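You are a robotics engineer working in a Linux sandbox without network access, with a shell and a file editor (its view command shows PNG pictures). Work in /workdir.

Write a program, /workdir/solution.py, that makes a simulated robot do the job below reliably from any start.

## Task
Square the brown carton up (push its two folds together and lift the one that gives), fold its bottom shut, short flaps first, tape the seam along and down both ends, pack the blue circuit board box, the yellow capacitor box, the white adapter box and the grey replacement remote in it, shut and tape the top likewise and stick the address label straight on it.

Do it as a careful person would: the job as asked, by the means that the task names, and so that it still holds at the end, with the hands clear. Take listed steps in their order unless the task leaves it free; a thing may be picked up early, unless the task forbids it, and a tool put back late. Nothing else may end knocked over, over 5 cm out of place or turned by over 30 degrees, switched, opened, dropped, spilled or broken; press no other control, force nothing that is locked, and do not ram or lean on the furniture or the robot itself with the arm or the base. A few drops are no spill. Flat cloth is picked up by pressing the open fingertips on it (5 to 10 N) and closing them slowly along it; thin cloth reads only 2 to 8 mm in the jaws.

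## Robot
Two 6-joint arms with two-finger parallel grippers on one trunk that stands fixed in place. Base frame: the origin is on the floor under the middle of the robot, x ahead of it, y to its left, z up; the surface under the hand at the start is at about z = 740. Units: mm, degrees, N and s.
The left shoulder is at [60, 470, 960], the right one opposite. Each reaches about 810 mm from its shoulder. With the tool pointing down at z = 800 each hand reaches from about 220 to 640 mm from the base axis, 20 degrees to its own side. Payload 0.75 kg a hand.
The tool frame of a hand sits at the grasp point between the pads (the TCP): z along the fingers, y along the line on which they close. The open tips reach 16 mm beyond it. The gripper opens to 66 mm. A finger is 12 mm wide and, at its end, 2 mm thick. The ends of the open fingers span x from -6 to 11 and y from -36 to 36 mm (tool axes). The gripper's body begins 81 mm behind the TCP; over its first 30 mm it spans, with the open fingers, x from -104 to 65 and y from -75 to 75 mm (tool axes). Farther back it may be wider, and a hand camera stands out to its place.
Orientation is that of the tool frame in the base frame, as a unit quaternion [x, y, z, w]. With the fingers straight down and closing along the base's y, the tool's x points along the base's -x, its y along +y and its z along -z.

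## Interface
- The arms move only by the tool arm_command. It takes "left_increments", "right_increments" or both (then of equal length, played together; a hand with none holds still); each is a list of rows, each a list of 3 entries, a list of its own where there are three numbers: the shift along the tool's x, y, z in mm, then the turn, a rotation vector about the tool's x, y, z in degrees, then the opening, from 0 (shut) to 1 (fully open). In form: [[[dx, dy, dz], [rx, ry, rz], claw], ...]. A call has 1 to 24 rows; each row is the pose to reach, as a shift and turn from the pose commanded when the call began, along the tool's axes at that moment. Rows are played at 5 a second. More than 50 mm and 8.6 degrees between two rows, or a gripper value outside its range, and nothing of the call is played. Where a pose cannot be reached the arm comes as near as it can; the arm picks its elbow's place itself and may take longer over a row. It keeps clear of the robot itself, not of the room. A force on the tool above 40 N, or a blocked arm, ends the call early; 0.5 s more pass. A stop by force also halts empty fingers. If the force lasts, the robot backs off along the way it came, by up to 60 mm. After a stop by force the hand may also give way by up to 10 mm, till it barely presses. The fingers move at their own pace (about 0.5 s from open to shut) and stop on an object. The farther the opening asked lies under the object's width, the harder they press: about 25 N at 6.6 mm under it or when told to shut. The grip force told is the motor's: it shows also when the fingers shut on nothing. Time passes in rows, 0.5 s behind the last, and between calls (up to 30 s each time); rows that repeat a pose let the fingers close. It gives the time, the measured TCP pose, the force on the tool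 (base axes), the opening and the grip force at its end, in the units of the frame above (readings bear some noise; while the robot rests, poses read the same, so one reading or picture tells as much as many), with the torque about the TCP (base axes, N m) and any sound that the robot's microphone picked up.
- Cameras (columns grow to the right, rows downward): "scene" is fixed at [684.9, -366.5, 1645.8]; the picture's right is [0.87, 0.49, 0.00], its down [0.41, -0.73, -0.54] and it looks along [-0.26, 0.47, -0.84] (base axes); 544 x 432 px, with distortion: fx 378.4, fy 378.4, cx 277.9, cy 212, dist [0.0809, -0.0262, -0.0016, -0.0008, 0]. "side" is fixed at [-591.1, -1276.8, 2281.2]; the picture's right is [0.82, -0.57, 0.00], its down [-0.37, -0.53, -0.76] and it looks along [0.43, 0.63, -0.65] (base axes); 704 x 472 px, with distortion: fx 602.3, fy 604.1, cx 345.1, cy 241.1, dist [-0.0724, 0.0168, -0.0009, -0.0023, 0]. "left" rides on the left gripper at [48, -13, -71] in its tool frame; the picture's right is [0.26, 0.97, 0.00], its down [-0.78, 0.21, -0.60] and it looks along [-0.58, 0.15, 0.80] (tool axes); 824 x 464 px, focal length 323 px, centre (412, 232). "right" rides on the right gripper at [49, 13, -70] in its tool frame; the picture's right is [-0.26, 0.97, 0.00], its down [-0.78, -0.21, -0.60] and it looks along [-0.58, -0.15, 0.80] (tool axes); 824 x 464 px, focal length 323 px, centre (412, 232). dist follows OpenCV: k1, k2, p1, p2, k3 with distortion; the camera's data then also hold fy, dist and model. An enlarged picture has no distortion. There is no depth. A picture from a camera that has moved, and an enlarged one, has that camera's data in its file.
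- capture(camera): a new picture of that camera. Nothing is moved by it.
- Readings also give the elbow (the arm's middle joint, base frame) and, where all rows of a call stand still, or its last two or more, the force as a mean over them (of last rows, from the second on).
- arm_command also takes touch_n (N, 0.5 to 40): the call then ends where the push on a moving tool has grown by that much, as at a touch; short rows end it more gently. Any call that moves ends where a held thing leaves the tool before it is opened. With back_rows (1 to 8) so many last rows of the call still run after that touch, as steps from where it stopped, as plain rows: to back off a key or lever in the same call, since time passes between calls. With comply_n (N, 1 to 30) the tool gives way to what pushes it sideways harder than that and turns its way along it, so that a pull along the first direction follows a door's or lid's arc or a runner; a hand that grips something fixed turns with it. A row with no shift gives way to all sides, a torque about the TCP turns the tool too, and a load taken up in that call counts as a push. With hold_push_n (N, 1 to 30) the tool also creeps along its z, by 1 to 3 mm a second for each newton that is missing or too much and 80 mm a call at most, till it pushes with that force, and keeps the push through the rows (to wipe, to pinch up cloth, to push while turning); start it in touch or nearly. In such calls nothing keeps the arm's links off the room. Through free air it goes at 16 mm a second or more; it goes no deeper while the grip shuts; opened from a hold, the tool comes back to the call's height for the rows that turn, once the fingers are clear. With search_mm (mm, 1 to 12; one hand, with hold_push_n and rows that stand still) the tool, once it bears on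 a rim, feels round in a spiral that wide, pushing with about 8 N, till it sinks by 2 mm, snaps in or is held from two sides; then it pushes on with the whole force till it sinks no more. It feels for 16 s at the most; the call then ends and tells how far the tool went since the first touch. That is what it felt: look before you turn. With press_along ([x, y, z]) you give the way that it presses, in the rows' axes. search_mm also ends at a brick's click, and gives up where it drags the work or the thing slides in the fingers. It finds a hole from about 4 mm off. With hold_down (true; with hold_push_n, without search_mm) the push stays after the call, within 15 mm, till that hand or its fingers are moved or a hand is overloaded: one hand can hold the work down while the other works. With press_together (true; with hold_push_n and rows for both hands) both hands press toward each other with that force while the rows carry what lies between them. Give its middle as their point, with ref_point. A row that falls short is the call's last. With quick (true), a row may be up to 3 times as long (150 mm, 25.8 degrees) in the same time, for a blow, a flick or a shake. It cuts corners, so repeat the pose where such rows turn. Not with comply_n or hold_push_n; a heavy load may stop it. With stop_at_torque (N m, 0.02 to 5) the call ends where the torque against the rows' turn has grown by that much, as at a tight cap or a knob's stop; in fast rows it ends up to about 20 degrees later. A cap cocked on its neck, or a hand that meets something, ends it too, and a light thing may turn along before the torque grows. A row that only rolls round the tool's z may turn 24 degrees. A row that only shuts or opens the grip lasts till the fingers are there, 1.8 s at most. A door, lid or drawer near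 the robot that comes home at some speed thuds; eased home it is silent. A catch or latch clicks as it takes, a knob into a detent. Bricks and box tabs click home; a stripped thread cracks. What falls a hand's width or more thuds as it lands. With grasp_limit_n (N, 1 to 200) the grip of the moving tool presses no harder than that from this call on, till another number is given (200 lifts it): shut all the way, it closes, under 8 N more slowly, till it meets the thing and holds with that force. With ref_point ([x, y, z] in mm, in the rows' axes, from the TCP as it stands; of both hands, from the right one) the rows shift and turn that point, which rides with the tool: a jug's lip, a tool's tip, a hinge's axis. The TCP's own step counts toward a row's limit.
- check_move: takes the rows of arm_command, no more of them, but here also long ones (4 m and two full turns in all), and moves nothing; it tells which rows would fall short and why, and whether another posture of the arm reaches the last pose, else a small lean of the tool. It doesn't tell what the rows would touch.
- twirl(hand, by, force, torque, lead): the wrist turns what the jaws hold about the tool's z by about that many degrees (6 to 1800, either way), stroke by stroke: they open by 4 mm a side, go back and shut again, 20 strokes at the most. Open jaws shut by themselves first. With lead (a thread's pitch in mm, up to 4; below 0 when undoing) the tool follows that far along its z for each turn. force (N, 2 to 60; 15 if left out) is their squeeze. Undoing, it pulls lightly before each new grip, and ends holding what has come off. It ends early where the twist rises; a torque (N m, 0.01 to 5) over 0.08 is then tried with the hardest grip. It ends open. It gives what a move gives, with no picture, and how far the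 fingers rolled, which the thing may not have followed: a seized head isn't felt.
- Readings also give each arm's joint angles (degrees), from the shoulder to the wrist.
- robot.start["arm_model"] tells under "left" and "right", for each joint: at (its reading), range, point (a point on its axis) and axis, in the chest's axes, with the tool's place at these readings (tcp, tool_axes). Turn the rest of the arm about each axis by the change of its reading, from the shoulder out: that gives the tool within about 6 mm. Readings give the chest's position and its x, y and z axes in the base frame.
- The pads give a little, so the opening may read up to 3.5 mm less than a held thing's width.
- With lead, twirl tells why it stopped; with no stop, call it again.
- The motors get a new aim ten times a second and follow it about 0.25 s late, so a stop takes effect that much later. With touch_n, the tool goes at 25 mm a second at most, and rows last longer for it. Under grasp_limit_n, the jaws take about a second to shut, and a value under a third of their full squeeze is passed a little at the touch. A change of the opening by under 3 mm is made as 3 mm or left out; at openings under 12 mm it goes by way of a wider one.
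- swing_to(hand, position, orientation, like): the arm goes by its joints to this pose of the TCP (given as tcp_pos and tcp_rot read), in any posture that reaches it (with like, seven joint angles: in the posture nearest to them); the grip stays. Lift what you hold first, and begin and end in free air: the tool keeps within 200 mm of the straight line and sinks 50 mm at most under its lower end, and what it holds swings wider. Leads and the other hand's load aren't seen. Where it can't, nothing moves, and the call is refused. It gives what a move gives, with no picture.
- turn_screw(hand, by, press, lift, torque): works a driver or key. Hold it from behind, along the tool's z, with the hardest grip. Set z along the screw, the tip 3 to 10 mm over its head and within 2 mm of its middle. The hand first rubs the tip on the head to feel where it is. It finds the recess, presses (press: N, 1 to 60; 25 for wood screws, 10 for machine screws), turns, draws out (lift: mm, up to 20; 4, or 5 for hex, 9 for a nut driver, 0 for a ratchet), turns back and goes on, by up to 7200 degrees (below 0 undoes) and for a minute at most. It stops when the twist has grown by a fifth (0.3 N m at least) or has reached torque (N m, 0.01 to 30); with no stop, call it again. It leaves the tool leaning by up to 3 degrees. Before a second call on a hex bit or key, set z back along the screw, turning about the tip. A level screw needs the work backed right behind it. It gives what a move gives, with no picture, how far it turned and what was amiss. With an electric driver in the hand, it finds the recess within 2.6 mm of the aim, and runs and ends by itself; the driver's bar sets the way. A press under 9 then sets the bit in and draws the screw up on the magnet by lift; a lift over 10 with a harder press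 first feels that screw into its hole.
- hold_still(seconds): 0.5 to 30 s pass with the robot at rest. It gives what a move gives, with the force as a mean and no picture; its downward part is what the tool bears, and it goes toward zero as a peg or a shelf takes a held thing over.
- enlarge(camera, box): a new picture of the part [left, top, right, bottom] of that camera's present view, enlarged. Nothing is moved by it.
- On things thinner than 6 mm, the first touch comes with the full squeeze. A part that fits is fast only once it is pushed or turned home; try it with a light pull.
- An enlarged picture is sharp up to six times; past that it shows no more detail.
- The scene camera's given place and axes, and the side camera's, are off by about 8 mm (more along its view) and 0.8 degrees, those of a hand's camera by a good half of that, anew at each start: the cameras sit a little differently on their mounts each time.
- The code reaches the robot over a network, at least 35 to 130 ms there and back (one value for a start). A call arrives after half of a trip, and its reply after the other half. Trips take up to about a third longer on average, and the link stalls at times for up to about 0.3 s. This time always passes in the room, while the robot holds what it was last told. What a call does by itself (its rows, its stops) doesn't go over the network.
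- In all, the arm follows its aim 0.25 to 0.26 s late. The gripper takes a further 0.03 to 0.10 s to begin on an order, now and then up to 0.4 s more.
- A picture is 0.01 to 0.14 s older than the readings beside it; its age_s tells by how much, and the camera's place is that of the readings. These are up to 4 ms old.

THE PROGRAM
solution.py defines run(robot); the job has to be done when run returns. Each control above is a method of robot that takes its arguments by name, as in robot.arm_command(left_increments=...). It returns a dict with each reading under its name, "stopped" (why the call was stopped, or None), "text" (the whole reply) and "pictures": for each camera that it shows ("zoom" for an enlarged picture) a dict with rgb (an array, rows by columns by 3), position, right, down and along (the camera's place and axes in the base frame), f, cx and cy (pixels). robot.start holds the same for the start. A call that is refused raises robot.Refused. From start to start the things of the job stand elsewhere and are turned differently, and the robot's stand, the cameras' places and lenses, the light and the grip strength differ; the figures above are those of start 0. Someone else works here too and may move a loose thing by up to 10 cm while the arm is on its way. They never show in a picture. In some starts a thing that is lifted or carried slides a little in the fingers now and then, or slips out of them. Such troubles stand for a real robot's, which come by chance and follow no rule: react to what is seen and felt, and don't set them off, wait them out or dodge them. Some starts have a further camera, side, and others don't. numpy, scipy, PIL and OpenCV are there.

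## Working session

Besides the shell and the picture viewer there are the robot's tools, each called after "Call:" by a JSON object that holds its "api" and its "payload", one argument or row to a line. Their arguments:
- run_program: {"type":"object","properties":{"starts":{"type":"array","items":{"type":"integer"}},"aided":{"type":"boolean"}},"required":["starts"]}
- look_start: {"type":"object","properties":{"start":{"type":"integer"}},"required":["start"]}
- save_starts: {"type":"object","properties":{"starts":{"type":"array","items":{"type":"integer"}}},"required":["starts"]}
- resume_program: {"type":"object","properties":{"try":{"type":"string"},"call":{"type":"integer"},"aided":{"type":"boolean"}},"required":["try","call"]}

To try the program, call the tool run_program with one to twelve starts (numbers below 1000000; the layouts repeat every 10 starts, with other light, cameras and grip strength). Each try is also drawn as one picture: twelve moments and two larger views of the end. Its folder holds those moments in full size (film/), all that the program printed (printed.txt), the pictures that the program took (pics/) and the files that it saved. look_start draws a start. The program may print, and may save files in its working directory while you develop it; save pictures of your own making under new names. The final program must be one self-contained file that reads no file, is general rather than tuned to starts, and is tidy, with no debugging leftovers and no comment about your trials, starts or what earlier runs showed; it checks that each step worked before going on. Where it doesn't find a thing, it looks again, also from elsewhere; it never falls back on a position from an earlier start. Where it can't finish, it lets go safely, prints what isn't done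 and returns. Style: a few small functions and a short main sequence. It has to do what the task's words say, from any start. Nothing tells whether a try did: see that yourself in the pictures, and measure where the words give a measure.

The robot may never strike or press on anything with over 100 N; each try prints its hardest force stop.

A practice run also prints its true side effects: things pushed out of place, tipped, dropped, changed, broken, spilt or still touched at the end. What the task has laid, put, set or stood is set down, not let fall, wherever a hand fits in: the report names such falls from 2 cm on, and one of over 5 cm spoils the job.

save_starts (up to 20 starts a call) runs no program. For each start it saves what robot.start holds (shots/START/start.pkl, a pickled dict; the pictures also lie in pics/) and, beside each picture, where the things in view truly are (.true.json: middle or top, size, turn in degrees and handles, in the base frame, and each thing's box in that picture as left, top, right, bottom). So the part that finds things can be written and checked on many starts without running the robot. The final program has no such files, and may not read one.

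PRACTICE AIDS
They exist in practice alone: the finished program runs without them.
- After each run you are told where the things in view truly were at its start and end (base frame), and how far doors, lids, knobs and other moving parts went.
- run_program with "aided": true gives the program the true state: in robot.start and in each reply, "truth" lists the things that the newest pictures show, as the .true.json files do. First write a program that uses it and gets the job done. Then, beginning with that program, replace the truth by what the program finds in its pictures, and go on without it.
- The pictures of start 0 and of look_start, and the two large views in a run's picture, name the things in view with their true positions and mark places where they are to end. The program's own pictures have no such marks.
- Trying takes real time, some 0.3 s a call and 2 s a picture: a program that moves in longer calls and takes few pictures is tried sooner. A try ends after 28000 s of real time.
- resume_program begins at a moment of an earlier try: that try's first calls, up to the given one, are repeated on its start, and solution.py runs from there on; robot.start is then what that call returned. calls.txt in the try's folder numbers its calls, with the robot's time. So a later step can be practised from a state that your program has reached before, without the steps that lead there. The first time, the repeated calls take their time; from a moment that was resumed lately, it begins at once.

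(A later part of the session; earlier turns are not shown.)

Call:
{"api": "run_program", "payload": {
  "starts": [21,26,28,23,30,31,32,34,35,37],
  "aided": true
}}

```text
start 21: the program ran to its end; ended at 2754 s after 1299 calls; force stops 0; side effects: none; picture: runs/073_start21/film.png
truly, at the start (base frame, mm): brown carton middle [434.0, 219.0, 742.0], turned -74.0 degrees; blue circuit board box middle [373.0, 432.0, 753.0], turned -88.0 degrees; brown carton inside top [391.0, 206.0, 818.0], turned -74.0 degrees; yellow capacitor box middle [481.0, 403.0, 755.0], turned 22.0 degrees; white adapter box middle [512.0, 499.0, 757.0], turned 15.0 degrees; grey replacement remote middle [482.0, -283.0, 749.0], turned -173.0 degrees; address label middle [688.0, 494.0, 815.0], turned -123.0 degrees; brown carton back bottom flap middle [391.0, 50.0, 751.0], turned to 0.0 degrees (shut 90.0, open 0.0); brown carton right bottom flap middle [405.0, 18.0, 744.0], turned to -0.0 degrees (shut 90.0, open 0.0); brown carton front bottom flap middle [349.0, 194.0, 742.0], turned to 0.0 degrees (shut 90.0, open 0.0); brown carton back wall middle [477.0, 75.0, 751.0], turned to 178.0 degrees (shut 90.0, open 0.0); brown carton right wall middle [487.0, 41.0, 744.0], turned to 2.0 degrees (shut 90.0, open 0.0); brown carton left bottom flap middle [343.0, 229.0, 748.0], turned to 0.0 degrees (shut 90.0, open 0.0); brown carton left wall middle [424.0, 253.0, 748.0], turned to 2.0 degrees (shut 90.0, open 0.0); red tape gun middle [497.0, -147.0, 769.0], turned 11.0 degrees; brown carton back top flap middle [562.0, 101.0, 751.0], turned to 0.0 degrees (shut 90.0, open 0.0)
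truly, at the end (base frame, mm): brown carton middle [452.0, 50.0, 792.0], turned -180.0 degrees; blue circuit board box middle [446.0, 127.0, 756.0], turned -90.0 degrees; brown carton inside top [452.0, 127.0, 748.0], turned -180.0 degrees; yellow capacitor box middle [517.0, 128.0, 762.0], turned -89.0 degrees; white adapter box middle [375.0, 128.0, 764.0], turned -89.0 degrees; grey replacement remote middle [455.0, 118.0, 789.0], turned -179.0 degrees; address label middle [688.0, 494.0, 815.0], turned -123.0 degrees; brown carton back top flap middle [446.0, 165.0, 843.0], turned to 90.2 degrees (shut 90.0, open 0.0); brown carton right top flap middle [375.0, 128.0, 839.0], turned to 89.9 degrees (shut 90.0, open 0.0); brown carton back wall middle [446.0, 204.0, 792.0], turned to 92.2 degrees (shut 90.0, open 0.0); red screen brush middle [368.0, -478.0, 785.0], turned -90.0 degrees; brown carton left top flap middle [523.0, 126.0, 839.0], turned to 89.9 degrees (shut 90.0, open 0.0); brown carton front top flap middle [452.0, 88.0, 843.0], turned to 90.2 degrees (shut 90.0, open 0.0); brown carton right wall middle [337.0, 127.0, 792.0], turned to 87.8 degrees (shut 90.0, open 0.0); brown carton back bottom flap middle [446.0, 165.0, 742.0], turned to 90.0 degrees (shut 90.0, open 0.0); brown carton left wall middle [561.0, 127.0, 792.0], turned to 87.8 degrees (shut 90.0, open 0.0)
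truly, parts that move: brown carton back bottom flap turns from 90 (shut) to 0 (open) degrees: 0 at the start, -3 to 90.4 on the way, 90 at the end; brown carton right bottom flap turns from 90 (shut) to 0 (open) degrees: -0 at the start, -0 to 153.6 on the way, 89.7 at the end; brown carton front bottom flap turns from 90 (shut) to 0 (open) degrees: 0 at the start, -1.5 to 90.4 on the way, 90 at the end; brown carton back wall turns from 90 (shut) to 0 (open) degrees: 178 at the start, 45 to 178 on the way, 92.2 at the end; brown carton right wall turns from 90 (shut) to 0 (open) degrees: 2 at the start, 2 to 135 on the way, 87.8 at the end; brown carton left bottom flap turns from 90 (shut) to 0 (open) degrees: 0 at the start, -0.4 to 143.6 on the way, 89.7 at the end; brown carton left wall turns from 90 (shut) to 0 (open) degrees: 2 at the start, 2 to 135 on the way, 87.8 at the end; brown carton back top flap turns from 90 (shut) to 0 (open) degrees: 0 at the start, -93.5 to 90.4 on the way, 90.2 at the end
TROUBLE at stage 16 2753.9 given up []

start 26: the program ran to its end; ended at 2970 s after 1328 calls; force stops 0; side effects: none; picture: runs/073_start26/film.png
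truly, at the start (base frame, mm): blue circuit board box middle [369.0, 466.0, 753.0], turned -83.0 degrees; brown carton inside top [477.0, 229.0, 818.0], turned -95.0 degrees; yellow capacitor box middle [471.0, 470.0, 755.0], turned -104.0 degrees; white adapter box middle [558.0, 489.0, 757.0], turned -82.0 degrees; grey replacement remote middle [599.0, -285.0, 749.0], turned -13.0 degrees; address label middle [664.0, 526.0, 815.0], turned -114.0 degrees; brown carton back bottom flap middle [419.0, 84.0, 751.0], turned to 0.0 degrees (shut 90.0, open 0.0); brown carton right bottom flap middle [420.0, 49.0, 744.0], turned to -0.0 degrees (shut 90.0, open 0.0); brown carton back wall middle [508.0, 76.0, 751.0], turned to 178.0 degrees (shut 90.0, open 0.0); brown carton right wall middle [504.0, 41.0, 744.0], turned to 2.0 degrees (shut 90.0, open 0.0); brown carton front bottom flap middle [433.0, 234.0, 742.0], turned to 0.0 degrees (shut 90.0, open 0.0); brown carton left bottom flap middle [441.0, 268.0, 748.0], turned to 0.0 degrees (shut 90.0, open 0.0); red tape gun middle [512.0, -128.0, 769.0], turned -13.0 degrees; brown carton right top flap middle [589.0, 33.0, 744.0], turned to -0.0 degrees (shut 90.0, open 0.0); brown carton left wall middle [525.0, 260.0, 748.0], turned to 2.0 degrees (shut 90.0, open 0.0); brown carton back top flap middle [596.0, 67.0, 751.0], turned to 0.0 degrees (shut 90.0, open 0.0)
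truly, at the end (base frame, mm): brown carton middle [454.0, 40.0, 792.0], turned 179.0 degrees; blue circuit board box middle [452.0, 120.0, 756.0], turned -89.0 degrees; brown carton inside top [456.0, 117.0, 748.0], turned 179.0 degrees; yellow capacitor box middle [525.0, 116.0, 762.0], turned -92.0 degrees; white adapter box middle [379.0, 122.0, 764.0], turned -90.0 degrees; grey replacement remote middle [445.0, 104.0, 789.0], turned 0.0 degrees; address label middle [664.0, 526.0, 815.0], turned -114.0 degrees; brown carton back top flap middle [450.0, 156.0, 843.0], turned to 90.2 degrees (shut 90.0, open 0.0); brown carton right top flap middle [379.0, 119.0, 839.0], turned to 89.9 degrees (shut 90.0, open 0.0); brown carton back wall middle [450.0, 194.0, 792.0], turned to 92.4 degrees (shut 90.0, open 0.0); green polish jar middle [372.0, -538.0, 769.0], turned -90.0 degrees; red screen brush middle [368.0, -478.0, 785.0], turned -90.0 degrees; brown carton front top flap middle [455.0, 78.0, 843.0], turned to 90.2 degrees (shut 90.0, open 0.0); brown carton left top flap middle [526.0, 114.0, 839.0], turned to 89.9 degrees (shut 90.0, open 0.0); brown carton right wall middle [341.0, 119.0, 792.0], turned to 87.6 degrees (shut 90.0, open 0.0); brown carton back bottom flap middle [450.0, 156.0, 742.0], turned to 90.0 degrees (shut 90.0, open 0.0)
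truly, parts that move: brown carton back bottom flap turns from 90 (shut) to 0 (open) degrees: 0 at the start, -2.8 to 90.6 on the way, 90 at the end; brown carton right bottom flap turns from 90 (shut) to 0 (open) degrees: -0 at the start, -0 to 153 on the way, 89.7 at the end; brown carton back wall turns from 90 (shut) to 0 (open) degrees: 178 at the start, 45 to 178 on the way, 92.4 at the end; brown carton right wall turns from 90 (shut) to 0 (open) degrees: 2 at the start, 2 to 135 on the way, 87.6 at the end; brown carton front bottom flap turns from 90 (shut) to 0 (open) degrees: 0 at the start, -1.5 to 90.4 on the way, 90 at the end; brown carton left bottom flap turns from 90 (shut) to 0 (open) degrees: 0 at the start, 0 to 144.1 on the way, 89.7 at the end; brown carton right top flap turns from 90 (shut) to 0 (open) degrees: -0 at the start, -64.9 to 119.9 on the way, 89.9 at the end; brown carton left wall turns from 90 (shut) to 0 (open) degrees: 2 at the start, 2 to 135 on the way, 87.6 at the end
TROUBLE at stage 16 2969.7 given up []

start 28: the program ran to its end; ended at 2535 s after 1121 calls; force stops 2, the hardest at 40 N; side effects: none; picture: runs/073_start28/film.png
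truly, at the start (base frame, mm): brown carton middle [412.0, 220.0, 742.0], turned -91.0 degrees; blue circuit board box middle [409.0, 531.0, 753.0], turned -24.0 degrees; brown carton inside top [367.0, 221.0, 818.0], turned -91.0 degrees; yellow capacitor box middle [395.0, 392.0, 755.0], turned -31.0 degrees; white adapter box middle [513.0, 410.0, 757.0], turned -62.0 degrees; grey replacement remote middle [383.0, -254.0, 749.0], turned 172.0 degrees; address label middle [653.0, 489.0, 815.0], turned -105.0 degrees; brown carton back bottom flap middle [321.0, 71.0, 751.0], turned to 0.0 degrees (shut 90.0, open 0.0); brown carton right bottom flap middle [325.0, 36.0, 744.0], turned to -0.0 degrees (shut 90.0, open 0.0); brown carton back wall middle [410.0, 70.0, 751.0], turned to 178.0 degrees (shut 90.0, open 0.0); brown carton right wall middle [410.0, 35.0, 744.0], turned to 2.0 degrees (shut 90.0, open 0.0); brown carton front bottom flap middle [323.0, 221.0, 742.0], turned to 0.0 degrees (shut 90.0, open 0.0); brown carton left bottom flap middle [327.0, 256.0, 748.0], turned to 0.0 degrees (shut 90.0, open 0.0); brown carton back top flap middle [499.0, 69.0, 751.0], turned to 0.0 degrees (shut 90.0, open 0.0); brown carton right top flap middle [494.0, 34.0, 744.0], turned to -0.0 degrees (shut 90.0, open 0.0); brown carton left wall middle [412.0, 255.0, 748.0], turned to 2.0 degrees (shut 90.0, open 0.0)
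truly, at the end (base frame, mm): brown carton middle [458.0, 43.0, 792.0], turned -179.0 degrees; blue circuit board box middle [458.0, 118.0, 756.0], turned -91.0 degrees; brown carton inside top [458.0, 120.0, 748.0], turned -179.0 degrees; yellow capacitor box middle [529.0, 121.0, 762.0], turned -89.0 degrees; white adapter box middle [385.0, 121.0, 764.0], turned -91.0 degrees; grey replacement remote middle [461.0, 112.0, 789.0], turned -179.0 degrees; address label middle [457.0, 89.0, 845.0], turned -90.0 degrees; brown carton back top flap middle [451.0, 158.0, 843.0], turned to 90.1 degrees (shut 90.0, open 0.0); green polish jar middle [322.0, -538.0, 769.0], turned -90.0 degrees; red screen brush middle [318.0, -478.0, 785.0], turned -90.0 degrees; brown carton right top flap middle [381.0, 121.0, 839.0], turned to 89.9 degrees (shut 90.0, open 0.0); brown carton back wall middle [451.0, 197.0, 792.0], turned to 92.5 degrees (shut 90.0, open 0.0); brown carton front top flap middle [458.0, 81.0, 843.0], turned to 90.2 degrees (shut 90.0, open 0.0); brown carton left top flap middle [528.0, 119.0, 839.0], turned to 89.9 degrees (shut 90.0, open 0.0); brown carton right wall middle [343.0, 119.0, 792.0], turned to 87.5 degrees (shut 90.0, open 0.0); brown carton back bottom flap middle [451.0, 158.0, 742.0], turned to 90.0 degrees (shut 90.0, open 0.0)
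truly, parts that move: brown carton back bottom flap turns from 90 (shut) to 0 (open) degrees: 0 at the start, -2.5 to 90.5 on the way, 90 at the end; brown carton right bottom flap turns from 90 (shut) to 0 (open) degrees: -0 at the start, -0 to 154.5 on the way, 89.7 at the end; brown carton back wall turns from 90 (shut) to 0 (open) degrees: 178 at the start, 45 to 178 on the way, 92.5 at the end; brown carton right wall turns from 90 (shut) to 0 (open) degrees: 2 at the start, 2 to 135 on the way, 87.5 at the end; brown carton front bottom flap turns from 90 (shut) to 0 (open) degrees: 0 at the start, -1.5 to 90.4 on the way, 90 at the end; brown carton left bottom flap turns from 90 (shut) to 0 (open) degrees: 0 at the start, -0.1 to 143.4 on the way, 89.7 at the end; brown carton back top flap turns from 90 (shut) to 0 (open) degrees: 0 at the start, -94.8 to 90.8 on the way, 90.1 at the end; brown carton right top flap turns from 90 (shut) to 0 (open) degrees: -0 at the start, -66.9 to 119.9 on the way, 89.9 at the end

start 23: the program ran to its end; ended at 2265 s after 1035 calls; force stops 0; side effects: none; picture: runs/073_start23/film.png
truly, at the start (base frame, mm): brown carton middle [421.0, 206.0, 742.0], turned -83.0 degrees; blue circuit board box middle [354.0, 543.0, 753.0], turned 30.0 degrees; brown carton inside top [376.0, 201.0, 818.0], turned -83.0 degrees; yellow capacitor box middle [340.0, 414.0, 755.0], turned -103.0 degrees; white adapter box middle [496.0, 416.0, 757.0], turned -49.0 degrees; grey replacement remote middle [451.0, -303.0, 749.0], turned -15.0 degrees; address label middle [614.0, 496.0, 815.0], turned -73.0 degrees; brown carton back bottom flap middle [350.0, 47.0, 751.0], turned to 0.0 degrees (shut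 90.0, open 0.0); brown carton right bottom flap middle [358.0, 13.0, 744.0], turned to -0.0 degrees (shut 90.0, open 0.0); brown carton back wall middle [438.0, 57.0, 751.0], turned to 178.0 degrees (shut 90.0, open 0.0); brown carton right wall middle [442.0, 22.0, 744.0], turned to 2.0 degrees (shut 90.0, open 0.0); brown carton front bottom flap middle [333.0, 196.0, 742.0], turned to 0.0 degrees (shut 90.0, open 0.0); brown carton left bottom flap middle [332.0, 231.0, 748.0], turned to 0.0 degrees (shut 90.0, open 0.0); brown carton back top flap middle [526.0, 68.0, 751.0], turned to 0.0 degrees (shut 90.0, open 0.0); brown carton right top flap middle [527.0, 32.0, 744.0], turned to -0.0 degrees (shut 90.0, open 0.0); red tape gun middle [466.0, -152.0, 769.0], turned 0.0 degrees
truly, at the end (base frame, mm): brown carton middle [449.0, 42.0, 792.0], turned -179.0 degrees; blue circuit board box middle [448.0, 120.0, 756.0], turned -88.0 degrees; brown carton inside top [448.0, 118.0, 748.0], turned -179.0 degrees; yellow capacitor box middle [523.0, 124.0, 762.0], turned -91.0 degrees; white adapter box middle [375.0, 123.0, 764.0], turned -90.0 degrees; grey replacement remote middle [438.0, 111.0, 789.0], turned 1.0 degrees; address label middle [452.0, 86.0, 845.0], turned -90.0 degrees; brown carton back top flap middle [445.0, 157.0, 843.0], turned to 90.0 degrees (shut 90.0, open 0.0); green polish jar middle [322.0, -538.0, 769.0], turned -90.0 degrees; red screen brush middle [318.0, -478.0, 785.0], turned -90.0 degrees; brown carton right top flap middle [373.0, 118.0, 839.0], turned to 89.9 degrees (shut 90.0, open 0.0); brown carton back wall middle [445.0, 195.0, 792.0], turned to 90.9 degrees (shut 90.0, open 0.0); brown carton left top flap middle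 [521.0, 119.0, 839.0], turned to 89.9 degrees (shut 90.0, open 0.0); brown carton front top flap middle [448.0, 80.0, 843.0], turned to 90.2 degrees (shut 90.0, open 0.0); brown carton right wall middle [335.0, 117.0, 792.0], turned to 89.1 degrees (shut 90.0, open 0.0); brown carton back bottom flap middle [445.0, 157.0, 742.0], turned to 90.0 degrees (shut 90.0, open 0.0)
truly, parts that move: brown carton back bottom flap turns from 90 (shut) to 0 (open) degrees: 0 at the start, -2.5 to 90.4 on the way, 90 at the end; brown carton right bottom flap turns from 90 (shut) to 0 (open) degrees: -0 at the start, -0 to 152.4 on the way, 89.7 at the end; brown carton back wall turns from 90 (shut) to 0 (open) degrees: 178 at the start, 45 to 178 on the way, 90.9 at the end; brown carton right wall turns from 90 (shut) to 0 (open) degrees: 2 at the start, 2 to 135 on the way, 89.1 at the end; brown carton front bottom flap turns from 90 (shut) to 0 (open) degrees: 0 at the start, -1.5 to 90.5 on the way, 90 at the end; brown carton left bottom flap turns from 90 (shut) to 0 (open) degrees: 0 at the start, -1.4 to 143.5 on the way, 89.7 at the end; brown carton back top flap turns from 90 (shut) to 0 (open) degrees: 0 at the start, -95 to 90.3 on the way, 90 at the end; brown carton right top flap turns from 90 (shut) to 0 (open) degrees: -0 at the start, -68.1 to 119.9 on the way, 89.9 at the end

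start 30: the program ran to its end; ended at 2579 s after 1145 calls; force stops 0; side effects: none; picture: runs/073_start30/film.png
truly, at the start (base frame, mm): brown carton middle [383.0, 173.0, 742.0], turned -71.0 degrees; blue circuit board box middle [421.0, 536.0, 753.0], turned 1.0 degrees; brown carton inside top [341.0, 158.0, 818.0], turned -71.0 degrees; yellow capacitor box middle [404.0, 434.0, 755.0], turned -85.0 degrees; white adapter box middle [517.0, 406.0, 757.0], turned -98.0 degrees; grey replacement remote middle [389.0, -308.0, 749.0], turned -174.0 degrees; address label middle [603.0, 458.0, 815.0], turned -85.0 degrees; brown carton back bottom flap middle [348.0, 2.0, 751.0], turned to 0.0 degrees (shut 90.0, open 0.0); brown carton front bottom flap middle [299.0, 144.0, 742.0], turned to 0.0 degrees (shut 90.0, open 0.0); brown carton back wall middle [432.0, 31.0, 751.0], turned to 178.0 degrees (shut 90.0, open 0.0); brown carton left bottom flap middle [292.0, 178.0, 748.0], turned to 0.0 degrees (shut 90.0, open 0.0); brown carton left wall middle [372.0, 206.0, 748.0], turned to 2.0 degrees (shut 90.0, open 0.0); brown carton back top flap middle [516.0, 60.0, 751.0], turned to 0.0 degrees (shut 90.0, open 0.0); red tape gun middle [474.0, -123.0, 769.0], turned -7.0 degrees; brown carton front top flap middle [467.0, 202.0, 742.0], turned to 0.0 degrees (shut 90.0, open 0.0); brown carton left top flap middle [452.0, 234.0, 748.0], turned to 0.0 degrees (shut 90.0, open 0.0)
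truly, at the end (base frame, mm): brown carton middle [458.0, 47.0, 792.0], turned 180.0 degrees; blue circuit board box middle [456.0, 127.0, 756.0], turned -90.0 degrees; brown carton inside top [458.0, 124.0, 748.0], turned 180.0 degrees; yellow capacitor box middle [528.0, 126.0, 762.0], turned -90.0 degrees; white adapter box middle [383.0, 129.0, 764.0], turned -92.0 degrees; grey replacement remote middle [460.0, 121.0, 789.0], turned 179.0 degrees; address label middle [460.0, 91.0, 845.0], turned -89.0 degrees; brown carton back top flap middle [452.0, 162.0, 843.0], turned to 90.1 degrees (shut 90.0, open 0.0); green polish jar middle [322.0, -538.0, 769.0], turned -90.0 degrees; red screen brush middle [318.0, -478.0, 785.0], turned -90.0 degrees; brown carton right top flap middle [381.0, 125.0, 839.0], turned to 89.9 degrees (shut 90.0, open 0.0); brown carton back wall middle [452.0, 200.0, 792.0], turned to 92.4 degrees (shut 90.0, open 0.0); brown carton front top flap middle [458.0, 85.0, 843.0], turned to 90.2 degrees (shut 90.0, open 0.0); brown carton left top flap middle [528.0, 122.0, 839.0], turned to 89.9 degrees (shut 90.0, open 0.0); brown carton right wall middle [343.0, 124.0, 792.0], turned to 87.6 degrees (shut 90.0, open 0.0); brown carton back bottom flap middle [452.0, 162.0, 742.0], turned to 90.0 degrees (shut 90.0, open 0.0)
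truly, parts that move: brown carton back bottom flap turns from 90 (shut) to 0 (open) degrees: 0 at the start, -2.5 to 90.4 on the way, 90 at the end; brown carton front bottom flap turns from 90 (shut) to 0 (open) degrees: 0 at the start, -1.5 to 90.4 on the way, 90 at the end; brown carton back wall turns from 90 (shut) to 0 (open) degrees: 178 at the start, 45 to 178 on the way, 92.4 at the end; brown carton left bottom flap turns from 90 (shut) to 0 (open) degrees: 0 at the start, 0 to 143.3 on the way, 89.7 at the end; brown carton left wall turns from 90 (shut) to 0 (open) degrees: 2 at the start, 2 to 135 on the way, 87.6 at the end; brown carton back top flap turns from 90 (shut) to 0 (open) degrees: 0 at the start, -90.8 to 90.3 on the way, 90.1 at the end; brown carton front top flap turns from 90 (shut) to 0 (open) degrees: 0 at the start, -96.8 to 90.3 on the way, 90.2 at the end; brown carton left top flap turns from 90 (shut) to 0 (open) degrees: 0 at the start, -69.7 to 122.5 on the way, 89.9 at the end

start 31: the program ran to its end; ended at 2794 s after 1288 calls; force stops 0; side effects: none; picture: runs/073_start31/film.png
truly, at the start (base frame, mm): brown carton middle [434.0, 219.0, 742.0], turned -74.0 degrees; blue circuit board box middle [374.0, 432.0, 753.0], turned -88.0 degrees; brown carton inside top [391.0, 206.0, 818.0], turned -74.0 degrees; yellow capacitor box middle [481.0, 403.0, 755.0], turned 22.0 degrees; white adapter box middle [512.0, 499.0, 757.0], turned 14.0 degrees; grey replacement remote middle [482.0, -283.0, 749.0], turned -173.0 degrees; address label middle [688.0, 493.0, 815.0], turned -123.0 degrees; brown carton back bottom flap middle [391.0, 50.0, 751.0], turned to 0.0 degrees (shut 90.0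, open 0.0); brown carton front bottom flap middle [349.0, 194.0, 742.0], turned to 0.0 degrees (shut 90.0, open 0.0); brown carton back wall middle [477.0, 75.0, 751.0], turned to 178.0 degrees (shut 90.0, open 0.0); brown carton right wall middle [487.0, 41.0, 744.0], turned to 2.0 degrees (shut 90.0, open 0.0); brown carton left bottom flap middle [343.0, 228.0, 748.0], turned to 0.0 degrees (shut 90.0, open 0.0); brown carton left wall middle [424.0, 253.0, 748.0], turned to 2.0 degrees (shut 90.0, open 0.0); red tape gun middle [497.0, -148.0, 769.0], turned 11.0 degrees; brown carton back top flap middle [562.0, 100.0, 751.0], turned to 0.0 degrees (shut 90.0, open 0.0); brown carton left top flap middle [506.0, 277.0, 748.0], turned to 0.0 degrees (shut 90.0, open 0.0)
truly, at the end (base frame, mm): brown carton middle [452.0, 48.0, 792.0], turned -180.0 degrees; blue circuit board box middle [448.0, 126.0, 756.0], turned -90.0 degrees; brown carton inside top [452.0, 125.0, 748.0], turned -180.0 degrees; yellow capacitor box middle [516.0, 127.0, 762.0], turned -90.0 degrees; white adapter box middle [375.0, 125.0, 764.0], turned -90.0 degrees; grey replacement remote middle [456.0, 115.0, 789.0], turned -179.0 degrees; address label middle [688.0, 493.0, 815.0], turned -123.0 degrees; brown carton back top flap middle [446.0, 164.0, 843.0], turned to 90.2 degrees (shut 90.0, open 0.0); brown carton right top flap middle [375.0, 126.0, 839.0], turned to 89.9 degrees (shut 90.0, open 0.0); brown carton back wall middle [446.0, 202.0, 792.0], turned to 92.3 degrees (shut 90.0, open 0.0); green polish jar middle [372.0, -538.0, 769.0], turned -90.0 degrees; red screen brush middle [368.0, -478.0, 785.0], turned -90.0 degrees; brown carton front top flap middle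 [452.0, 87.0, 843.0], turned to 90.2 degrees (shut 90.0, open 0.0); brown carton left top flap middle [522.0, 124.0, 839.0], turned to 89.9 degrees (shut 90.0, open 0.0); brown carton right wall middle [337.0, 125.0, 792.0], turned to 87.7 degrees (shut 90.0, open 0.0); brown carton back bottom flap middle [446.0, 164.0, 742.0], turned to 90.0 degrees (shut 90.0, open 0.0)
truly, parts that move: brown carton back bottom flap turns from 90 (shut) to 0 (open) degrees: 0 at the start, -3.2 to 90.4 on the way, 90 at the end; brown carton front bottom flap turns from 90 (shut) to 0 (open) degrees: 0 at the start, -1.5 to 90.4 on the way, 90 at the end; brown carton back wall turns from 90 (shut) to 0 (open) degrees: 178 at the start, 45 to 178 on the way, 92.3 at the end; brown carton right wall turns from 90 (shut) to 0 (open) degrees: 2 at the start, 2 to 135 on the way, 87.7 at the end; brown carton left bottom flap turns from 90 (shut) to 0 (open) degrees: 0 at the start, -1.1 to 142.1 on the way, 89.7 at the end; brown carton left wall turns from 90 (shut) to 0 (open) degrees: 2 at the start, 2 to 135 on the way, 87.7 at the end; brown carton back top flap turns from 90 (shut) to 0 (open) degrees: 0 at the start, -93.4 to 90.8 on the way, 90.2 at the end; brown carton left top flap turns from 90 (shut) to 0 (open) degrees: 0 at the start, -71.5 to 122.6 on the way, 89.9 at the end
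TROUBLE at stage 16 2794.3 given up []

start 32: the program ran to its end; ended at 2653 s after 1228 calls; force stops 0; side effects: none; picture: runs/073_start32/film.png
truly, at the start (base frame, mm): blue circuit board box middle [407.0, 483.0, 753.0], turned -96.0 degrees; brown carton inside top [460.0, 241.0, 818.0], turned -111.0 degrees; yellow capacitor box middle [521.0, 541.0, 755.0], turned 51.0 degrees; white adapter box middle [526.0, 425.0, 757.0], turned -94.0 degrees; grey replacement remote middle [469.0, -316.0, 749.0], turned 173.0 degrees; address label middle [679.0, 530.0, 815.0], turned -93.0 degrees; brown carton back bottom flap middle [366.0, 116.0, 751.0], turned to 0.0 degrees (shut 90.0, open 0.0); brown carton back wall middle [449.0, 85.0, 751.0], turned to 178.0 degrees (shut 90.0, open 0.0); brown carton right top flap middle [516.0, 22.0, 744.0], turned to -0.0 degrees (shut 90.0, open 0.0); brown carton left bottom flap middle [435.0, 288.0, 748.0], turned to 0.0 degrees (shut 90.0, open 0.0); brown carton back top flap middle [532.0, 53.0, 751.0], turned to 0.0 degrees (shut 90.0, open 0.0); brown carton front bottom flap middle [419.0, 256.0, 742.0], turned to 0.0 degrees (shut 90.0, open 0.0); red tape gun middle [502.0, -151.0, 769.0], turned 0.0 degrees; brown carton left wall middle [514.0, 258.0, 748.0], turned to 2.0 degrees (shut 90.0, open 0.0); brown carton front top flap middle [585.0, 193.0, 742.0], turned to 0.0 degrees (shut 90.0, open 0.0); brown carton left top flap middle [594.0, 228.0, 748.0], turned to 0.0 degrees (shut 90.0, open 0.0)
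truly, at the end (base frame, mm): brown carton middle [439.0, 47.0, 792.0], turned -179.0 degrees; blue circuit board box middle [439.0, 128.0, 756.0], turned -89.0 degrees; brown carton inside top [438.0, 124.0, 748.0], turned -179.0 degrees; yellow capacitor box middle [511.0, 126.0, 762.0], turned 89.0 degrees; white adapter box middle [364.0, 128.0, 764.0], turned -91.0 degrees; grey replacement remote middle [446.0, 117.0, 789.0], turned -180.0 degrees; address label middle [443.0, 94.0, 845.0], turned -91.0 degrees; brown carton back top flap middle [442.0, 163.0, 843.0], turned to 90.1 degrees (shut 90.0, open 0.0); green polish jar middle [372.0, -538.0, 769.0], turned -90.0 degrees; brown carton right top flap middle [367.0, 122.0, 839.0], turned to 89.9 degrees (shut 90.0, open 0.0); red screen brush middle [368.0, -478.0, 785.0], turned -90.0 degrees; brown carton back wall middle [442.0, 201.0, 792.0], turned to 88.5 degrees (shut 90.0, open 0.0); brown carton left top flap middle [514.0, 126.0, 839.0], turned to 89.9 degrees (shut 90.0, open 0.0); brown carton front top flap middle [439.0, 85.0, 843.0], turned to 90.2 degrees (shut 90.0, open 0.0); brown carton right wall middle [329.0, 123.0, 792.0], turned to 91.5 degrees (shut 90.0, open 0.0); brown carton back bottom flap middle [442.0, 163.0, 742.0], turned to 90.0 degrees (shut 90.0, open 0.0)
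truly, parts that move: brown carton back bottom flap turns from 90 (shut) to 0 (open) degrees: 0 at the start, -2.5 to 90.4 on the way, 90 at the end; brown carton back wall turns from 90 (shut) to 0 (open) degrees: 178 at the start, 45 to 178 on the way, 88.5 at the end; brown carton right top flap turns from 90 (shut) to 0 (open) degrees: -0 at the start, -66.1 to 120 on the way, 89.9 at the end; brown carton left bottom flap turns from 90 (shut) to 0 (open) degrees: 0 at the start, 0 to 143 on the way, 89.7 at the end; brown carton back top flap turns from 90 (shut) to 0 (open) degrees: 0 at the start, -93.3 to 90.8 on the way, 90.1 at the end; brown carton front bottom flap turns from 90 (shut) to 0 (open) degrees: 0 at the start, -1.5 to 90.4 on the way, 90 at the end; brown carton left wall turns from 90 (shut) to 0 (open) degrees: 2 at the start, 2 to 135 on the way, 91.5 at the end; brown carton front top flap turns from 90 (shut) to 0 (open) degrees: 0 at the start, -95.6 to 90.3 on the way, 90.2 at the end

start 34: the program ran to its end; ended at 675 s after 316 calls; force stops 0; side effects: so gun is still touched; picture: runs/073_start34/film.png
truly, at the start (base frame, mm): brown carton middle [345.0, 217.0, 742.0], turned -85.0 degrees; blue circuit board box middle [347.0, 505.0, 753.0], turned 112.0 degrees; brown carton inside top [301.0, 213.0, 818.0], turned -85.0 degrees; yellow capacitor box middle [499.0, 377.0, 755.0], turned 68.0 degrees; white adapter box middle [491.0, 510.0, 757.0], turned -87.0 degrees; grey replacement remote middle [446.0, -278.0, 749.0], turned -151.0 degrees; address label middle [638.0, 473.0, 815.0], turned -58.0 degrees; brown carton back bottom flap middle [270.0, 60.0, 751.0], turned to 0.0 degrees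 (shut 90.0, open 0.0); brown carton right bottom flap middle [277.0, 25.0, 744.0], turned to -0.0 degrees (shut 90.0, open 0.0); brown carton back wall middle [359.0, 68.0, 751.0], turned to 178.0 degrees (shut 90.0, open 0.0); brown carton right wall middle [362.0, 33.0, 744.0], turned to 2.0 degrees (shut 90.0, open 0.0); red tape gun middle [414.0, -108.0, 769.0], turned -6.0 degrees; brown carton back top flap middle [447.0, 76.0, 751.0], turned to 0.0 degrees (shut 90.0, open 0.0); brown carton left wall middle [342.0, 252.0, 748.0], turned to 2.0 degrees (shut 90.0, open 0.0); brown carton left bottom flap middle [258.0, 245.0, 748.0], turned to 0.0 degrees (shut 90.0, open 0.0); brown carton left top flap middle [427.0, 260.0, 748.0], turned to 0.0 degrees (shut 90.0, open 0.0)
truly, at the end (base frame, mm): brown carton middle [303.0, -133.0, 866.0], turned -40.0 degrees; blue circuit board box middle [347.0, 505.0, 753.0], turned 112.0 degrees; brown carton inside top [352.0, -74.0, 911.0], turned -40.0 degrees; yellow capacitor box middle [499.0, 377.0, 755.0], turned 68.0 degrees; white adapter box middle [491.0, 510.0, 757.0], turned -87.0 degrees; grey replacement remote middle [446.0, -278.0, 749.0], turned -151.0 degrees; address label middle [638.0, 473.0, 815.0], turned -58.0 degrees; green polish jar middle [272.0, -538.0, 769.0], turned -90.0 degrees; red screen brush middle [268.0, -478.0, 785.0], turned -90.0 degrees; brown carton back bottom flap middle [405.0, -17.0, 955.0], turned to -1.2 degrees (shut 90.0, open 0.0); brown carton left bottom flap middle [267.0, -3.0, 951.0], turned to -1.0 degrees (shut 90.0, open 0.0); screen care caddy middle [452.0, -465.0, 755.0], turned -90.0 degrees; brown carton back wall middle [404.0, -17.0, 866.0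], turned to 91.7 degrees (shut 90.0, open 0.0); brown carton left wall middle [268.0, -3.0, 866.0], turned to 88.3 degrees (shut 90.0, open 0.0); label feeder middle [660.0, 487.0, 777.0], turned -58.0 degrees; carton leaflet middle [691.0, 150.0, 873.0], turned -92.0 degrees
truly, parts that move: brown carton back bottom flap turns from 90 (shut) to 0 (open) degrees: 0 at the start, -2.5 to 13 on the way, -1.2 at the end; brown carton right bottom flap turns from 90 (shut) to 0 (open) degrees: -0 at the start, -0 to -0 on the way, 0 at the end; brown carton back wall turns from 90 (shut) to 0 (open) degrees: 178 at the start, 45 to 178 on the way, 91.7 at the end; brown carton right wall turns from 90 (shut) to 0 (open) degrees: 2 at the start, 2 to 135 on the way, 88.3 at the end; brown carton back top flap turns from 90 (shut) to 0 (open) degrees: 0 at the start, 0 to 7.5 on the way, 1.4 at the end; brown carton left wall turns from 90 (shut) to 0 (open) degrees: 2 at the start, 2 to 135 on the way, 88.3 at the end; brown carton left bottom flap turns from 90 (shut) to 0 (open) degrees: 0 at the start, -1 to 0 on the way, -1 at the end; brown carton left top flap turns from 90 (shut) to 0 (open) degrees: 0 at the start, 0 to 0 on the way, -0 at the end
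TROUBLE at stage 6 675.0 given up []

start 35: the program ran to its end; ended at 2305 s after 1053 calls; force stops 2, the hardest at 40 N; side effects: none; picture: runs/073_start35/film.png
truly, at the start (base frame, mm): brown carton middle [492.0, 212.0, 742.0], turned -87.0 degrees; blue circuit board box middle [491.0, 544.0, 753.0], turned 179.0 degrees; brown carton inside top [448.0, 209.0, 818.0], turned -87.0 degrees; yellow capacitor box middle [354.0, 436.0, 755.0], turned 43.0 degrees; white adapter box middle [509.0, 400.0, 757.0], turned -35.0 degrees; grey replacement remote middle [486.0, -249.0, 749.0], turned -179.0 degrees; address label middle [654.0, 465.0, 815.0], turned -111.0 degrees; brown carton back bottom flap middle [411.0, 57.0, 751.0], turned to 0.0 degrees (shut 90.0, open 0.0); brown carton right bottom flap middle [417.0, 22.0, 744.0], turned to -0.0 degrees (shut 90.0, open 0.0); brown carton front bottom flap middle [403.0, 207.0, 742.0], turned to 0.0 degrees (shut 90.0, open 0.0); brown carton back wall middle [500.0, 62.0, 751.0], turned to 178.0 degrees (shut 90.0, open 0.0); red tape gun middle [462.0, -118.0, 769.0], turned 9.0 degrees; brown carton left bottom flap middle [405.0, 242.0, 748.0], turned to 0.0 degrees (shut 90.0, open 0.0); brown carton left wall middle [490.0, 247.0, 748.0], turned to 2.0 degrees (shut 90.0, open 0.0); brown carton back top flap middle [588.0, 66.0, 751.0], turned to 0.0 degrees (shut 90.0, open 0.0); brown carton right top flap middle [586.0, 31.0, 744.0], turned to -0.0 degrees (shut 90.0, open 0.0)
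truly, at the end (base frame, mm): brown carton middle [457.0, 42.0, 792.0], turned -180.0 degrees; blue circuit board box middle [454.0, 122.0, 756.0], turned 90.0 degrees; brown carton inside top [457.0, 119.0, 748.0], turned -180.0 degrees; yellow capacitor box middle [527.0, 121.0, 762.0], turned 88.0 degrees; white adapter box middle [383.0, 123.0, 764.0], turned -91.0 degrees; grey replacement remote middle [459.0, 109.0, 789.0], turned -179.0 degrees; address label middle [457.0, 86.0, 845.0], turned -91.0 degrees; brown carton back top flap middle [450.0, 158.0, 843.0], turned to 90.1 degrees (shut 90.0, open 0.0); green polish jar middle [322.0, -538.0, 769.0], turned -90.0 degrees; red screen brush middle [318.0, -478.0, 785.0], turned -90.0 degrees; brown carton right top flap middle [380.0, 120.0, 839.0], turned to 89.9 degrees (shut 90.0, open 0.0); brown carton back wall middle [450.0, 196.0, 792.0], turned to 92.4 degrees (shut 90.0, open 0.0); brown carton front top flap middle [457.0, 81.0, 843.0], turned to 90.2 degrees (shut 90.0, open 0.0); brown carton left top flap middle [527.0, 118.0, 839.0], turned to 89.9 degrees (shut 90.0, open 0.0); brown carton right wall middle [342.0, 118.0, 792.0], turned to 87.6 degrees (shut 90.0, open 0.0); brown carton back bottom flap middle [450.0, 158.0, 742.0], turned to 90.0 degrees (shut 90.0, open 0.0)
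truly, parts that move: brown carton back bottom flap turns from 90 (shut) to 0 (open) degrees: 0 at the start, -2.8 to 90.4 on the way, 90 at the end; brown carton right bottom flap turns from 90 (shut) to 0 (open) degrees: -0 at the start, -0 to 152.8 on the way, 89.7 at the end; brown carton front bottom flap turns from 90 (shut) to 0 (open) degrees: 0 at the start, -1.5 to 90.4 on the way, 90 at the end; brown carton back wall turns from 90 (shut) to 0 (open) degrees: 178 at the start, 45 to 178 on the way, 92.4 at the end; brown carton left bottom flap turns from 90 (shut) to 0 (open) degrees: 0 at the start, -1.1 to 142.7 on the way, 89.7 at the end; brown carton left wall turns from 90 (shut) to 0 (open) degrees: 2 at the start, 2 to 135 on the way, 87.6 at the end; brown carton back top flap turns from 90 (shut) to 0 (open) degrees: 0 at the start, -96.2 to 90.3 on the way, 90.1 at the end; brown carton right top flap turns from 90 (shut) to 0 (open) degrees: -0 at the start, -70.5 to 119.9 on the way, 89.9 at the end

start 37: the program ran to its end; ended at 2344 s after 1071 calls; force stops 1, the hardest at 40 N; side effects: so gun is still touched; picture: runs/073_start37/film.png
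truly, at the start (base frame, mm): brown carton middle [452.0, 243.0, 742.0], turned -83.0 degrees; blue circuit board box middle [336.0, 538.0, 753.0], turned 1.0 degrees; brown carton inside top [408.0, 238.0, 818.0], turned -83.0 degrees; yellow capacitor box middle [385.0, 432.0, 755.0], turned 24.0 degrees; white adapter box middle [535.0, 427.0, 757.0], turned -117.0 degrees; grey replacement remote middle [392.0, -286.0, 749.0], turned -144.0 degrees; address label middle [645.0, 498.0, 815.0], turned -76.0 degrees; brown carton back bottom flap middle [382.0, 84.0, 751.0], turned to 0.0 degrees (shut 90.0, open 0.0); brown carton right bottom flap middle [390.0, 50.0, 744.0], turned to -0.0 degrees (shut 90.0, open 0.0); brown carton back wall middle [470.0, 95.0, 751.0], turned to 178.0 degrees (shut 90.0, open 0.0); brown carton right wall middle [475.0, 60.0, 744.0], turned to 2.0 degrees (shut 90.0, open 0.0); brown carton front bottom flap middle [364.0, 233.0, 742.0], turned to 0.0 degrees (shut 90.0, open 0.0); red tape gun middle [439.0, -129.0, 769.0], turned -5.0 degrees; brown carton left bottom flap middle [364.0, 268.0, 748.0], turned to 0.0 degrees (shut 90.0, open 0.0); brown carton right top flap middle [559.0, 70.0, 744.0], turned to -0.0 degrees (shut 90.0, open 0.0); brown carton back top flap middle [558.0, 105.0, 751.0], turned to 0.0 degrees (shut 90.0, open 0.0)
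truly, at the end (base frame, mm): brown carton middle [361.0, -91.0, 792.0], turned 134.0 degrees; blue circuit board box middle [418.0, -33.0, 757.0], turned -137.0 degrees; brown carton inside top [416.0, -38.0, 748.0], turned 134.0 degrees; yellow capacitor box middle [466.0, -89.0, 762.0], turned -137.0 degrees; white adapter box middle [547.0, 375.0, 766.0], turned -143.0 degrees; grey replacement remote middle [392.0, -286.0, 749.0], turned -144.0 degrees; address label middle [645.0, 498.0, 815.0], turned -76.0 degrees; green polish jar middle [322.0, -538.0, 769.0], turned -90.0 degrees; red screen brush middle [318.0, -478.0, 785.0], turned -90.0 degrees; brown carton right top flap middle [322.0, 58.0, 872.0], turned to -31.8 degrees (shut 90.0, open 0.0); brown carton back top flap middle [488.0, 38.0, 869.0], turned to -47.6 degrees (shut 90.0, open 0.0); brown carton right wall middle [337.0, 44.0, 792.0], turned to 88.3 degrees (shut 90.0, open 0.0); screen care caddy middle [502.0, -465.0, 755.0], turned -90.0 degrees; brown carton back wall middle [468.0, 19.0, 792.0], turned to 91.7 degrees (shut 90.0, open 0.0); brown carton right bottom flap middle [364.0, 17.0, 746.0], turned to 90.3 degrees (shut 90.0, open 0.0); label feeder middle [670.0, 504.0, 777.0], turned -76.0 degrees
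truly, parts that move: brown carton back bottom flap turns from 90 (shut) to 0 (open) degrees: 0 at the start, -2.5 to 90.4 on the way, 90.1 at the end; brown carton right bottom flap turns from 90 (shut) to 0 (open) degrees: -0 at the start, -0 to 154 on the way, 90.3 at the end; brown carton back wall turns from 90 (shut) to 0 (open) degrees: 178 at the start, 45 to 178 on the way, 91.7 at the end; brown carton right wall turns from 90 (shut) to 0 (open) degrees: 2 at the start, 2 to 135 on the way, 88.3 at the end; brown carton front bottom flap turns from 90 (shut) to 0 (open) degrees: 0 at the start, -1.5 to 90.4 on the way, 90.2 at the end; brown carton left bottom flap turns from 90 (shut) to 0 (open) degrees: 0 at the start, 0 to 142.8 on the way, 89.9 at the end; brown carton right top flap turns from 90 (shut) to 0 (open) degrees: -0 at the start, -67.6 to 1.4 on the way, -31.8 at the end; brown carton back top flap turns from 90 (shut) to 0 (open) degrees: 0 at the start, -92.7 to 18.8 on the way, -47.6 at the end
TROUBLE at stage 13 2344.1 given up []
```

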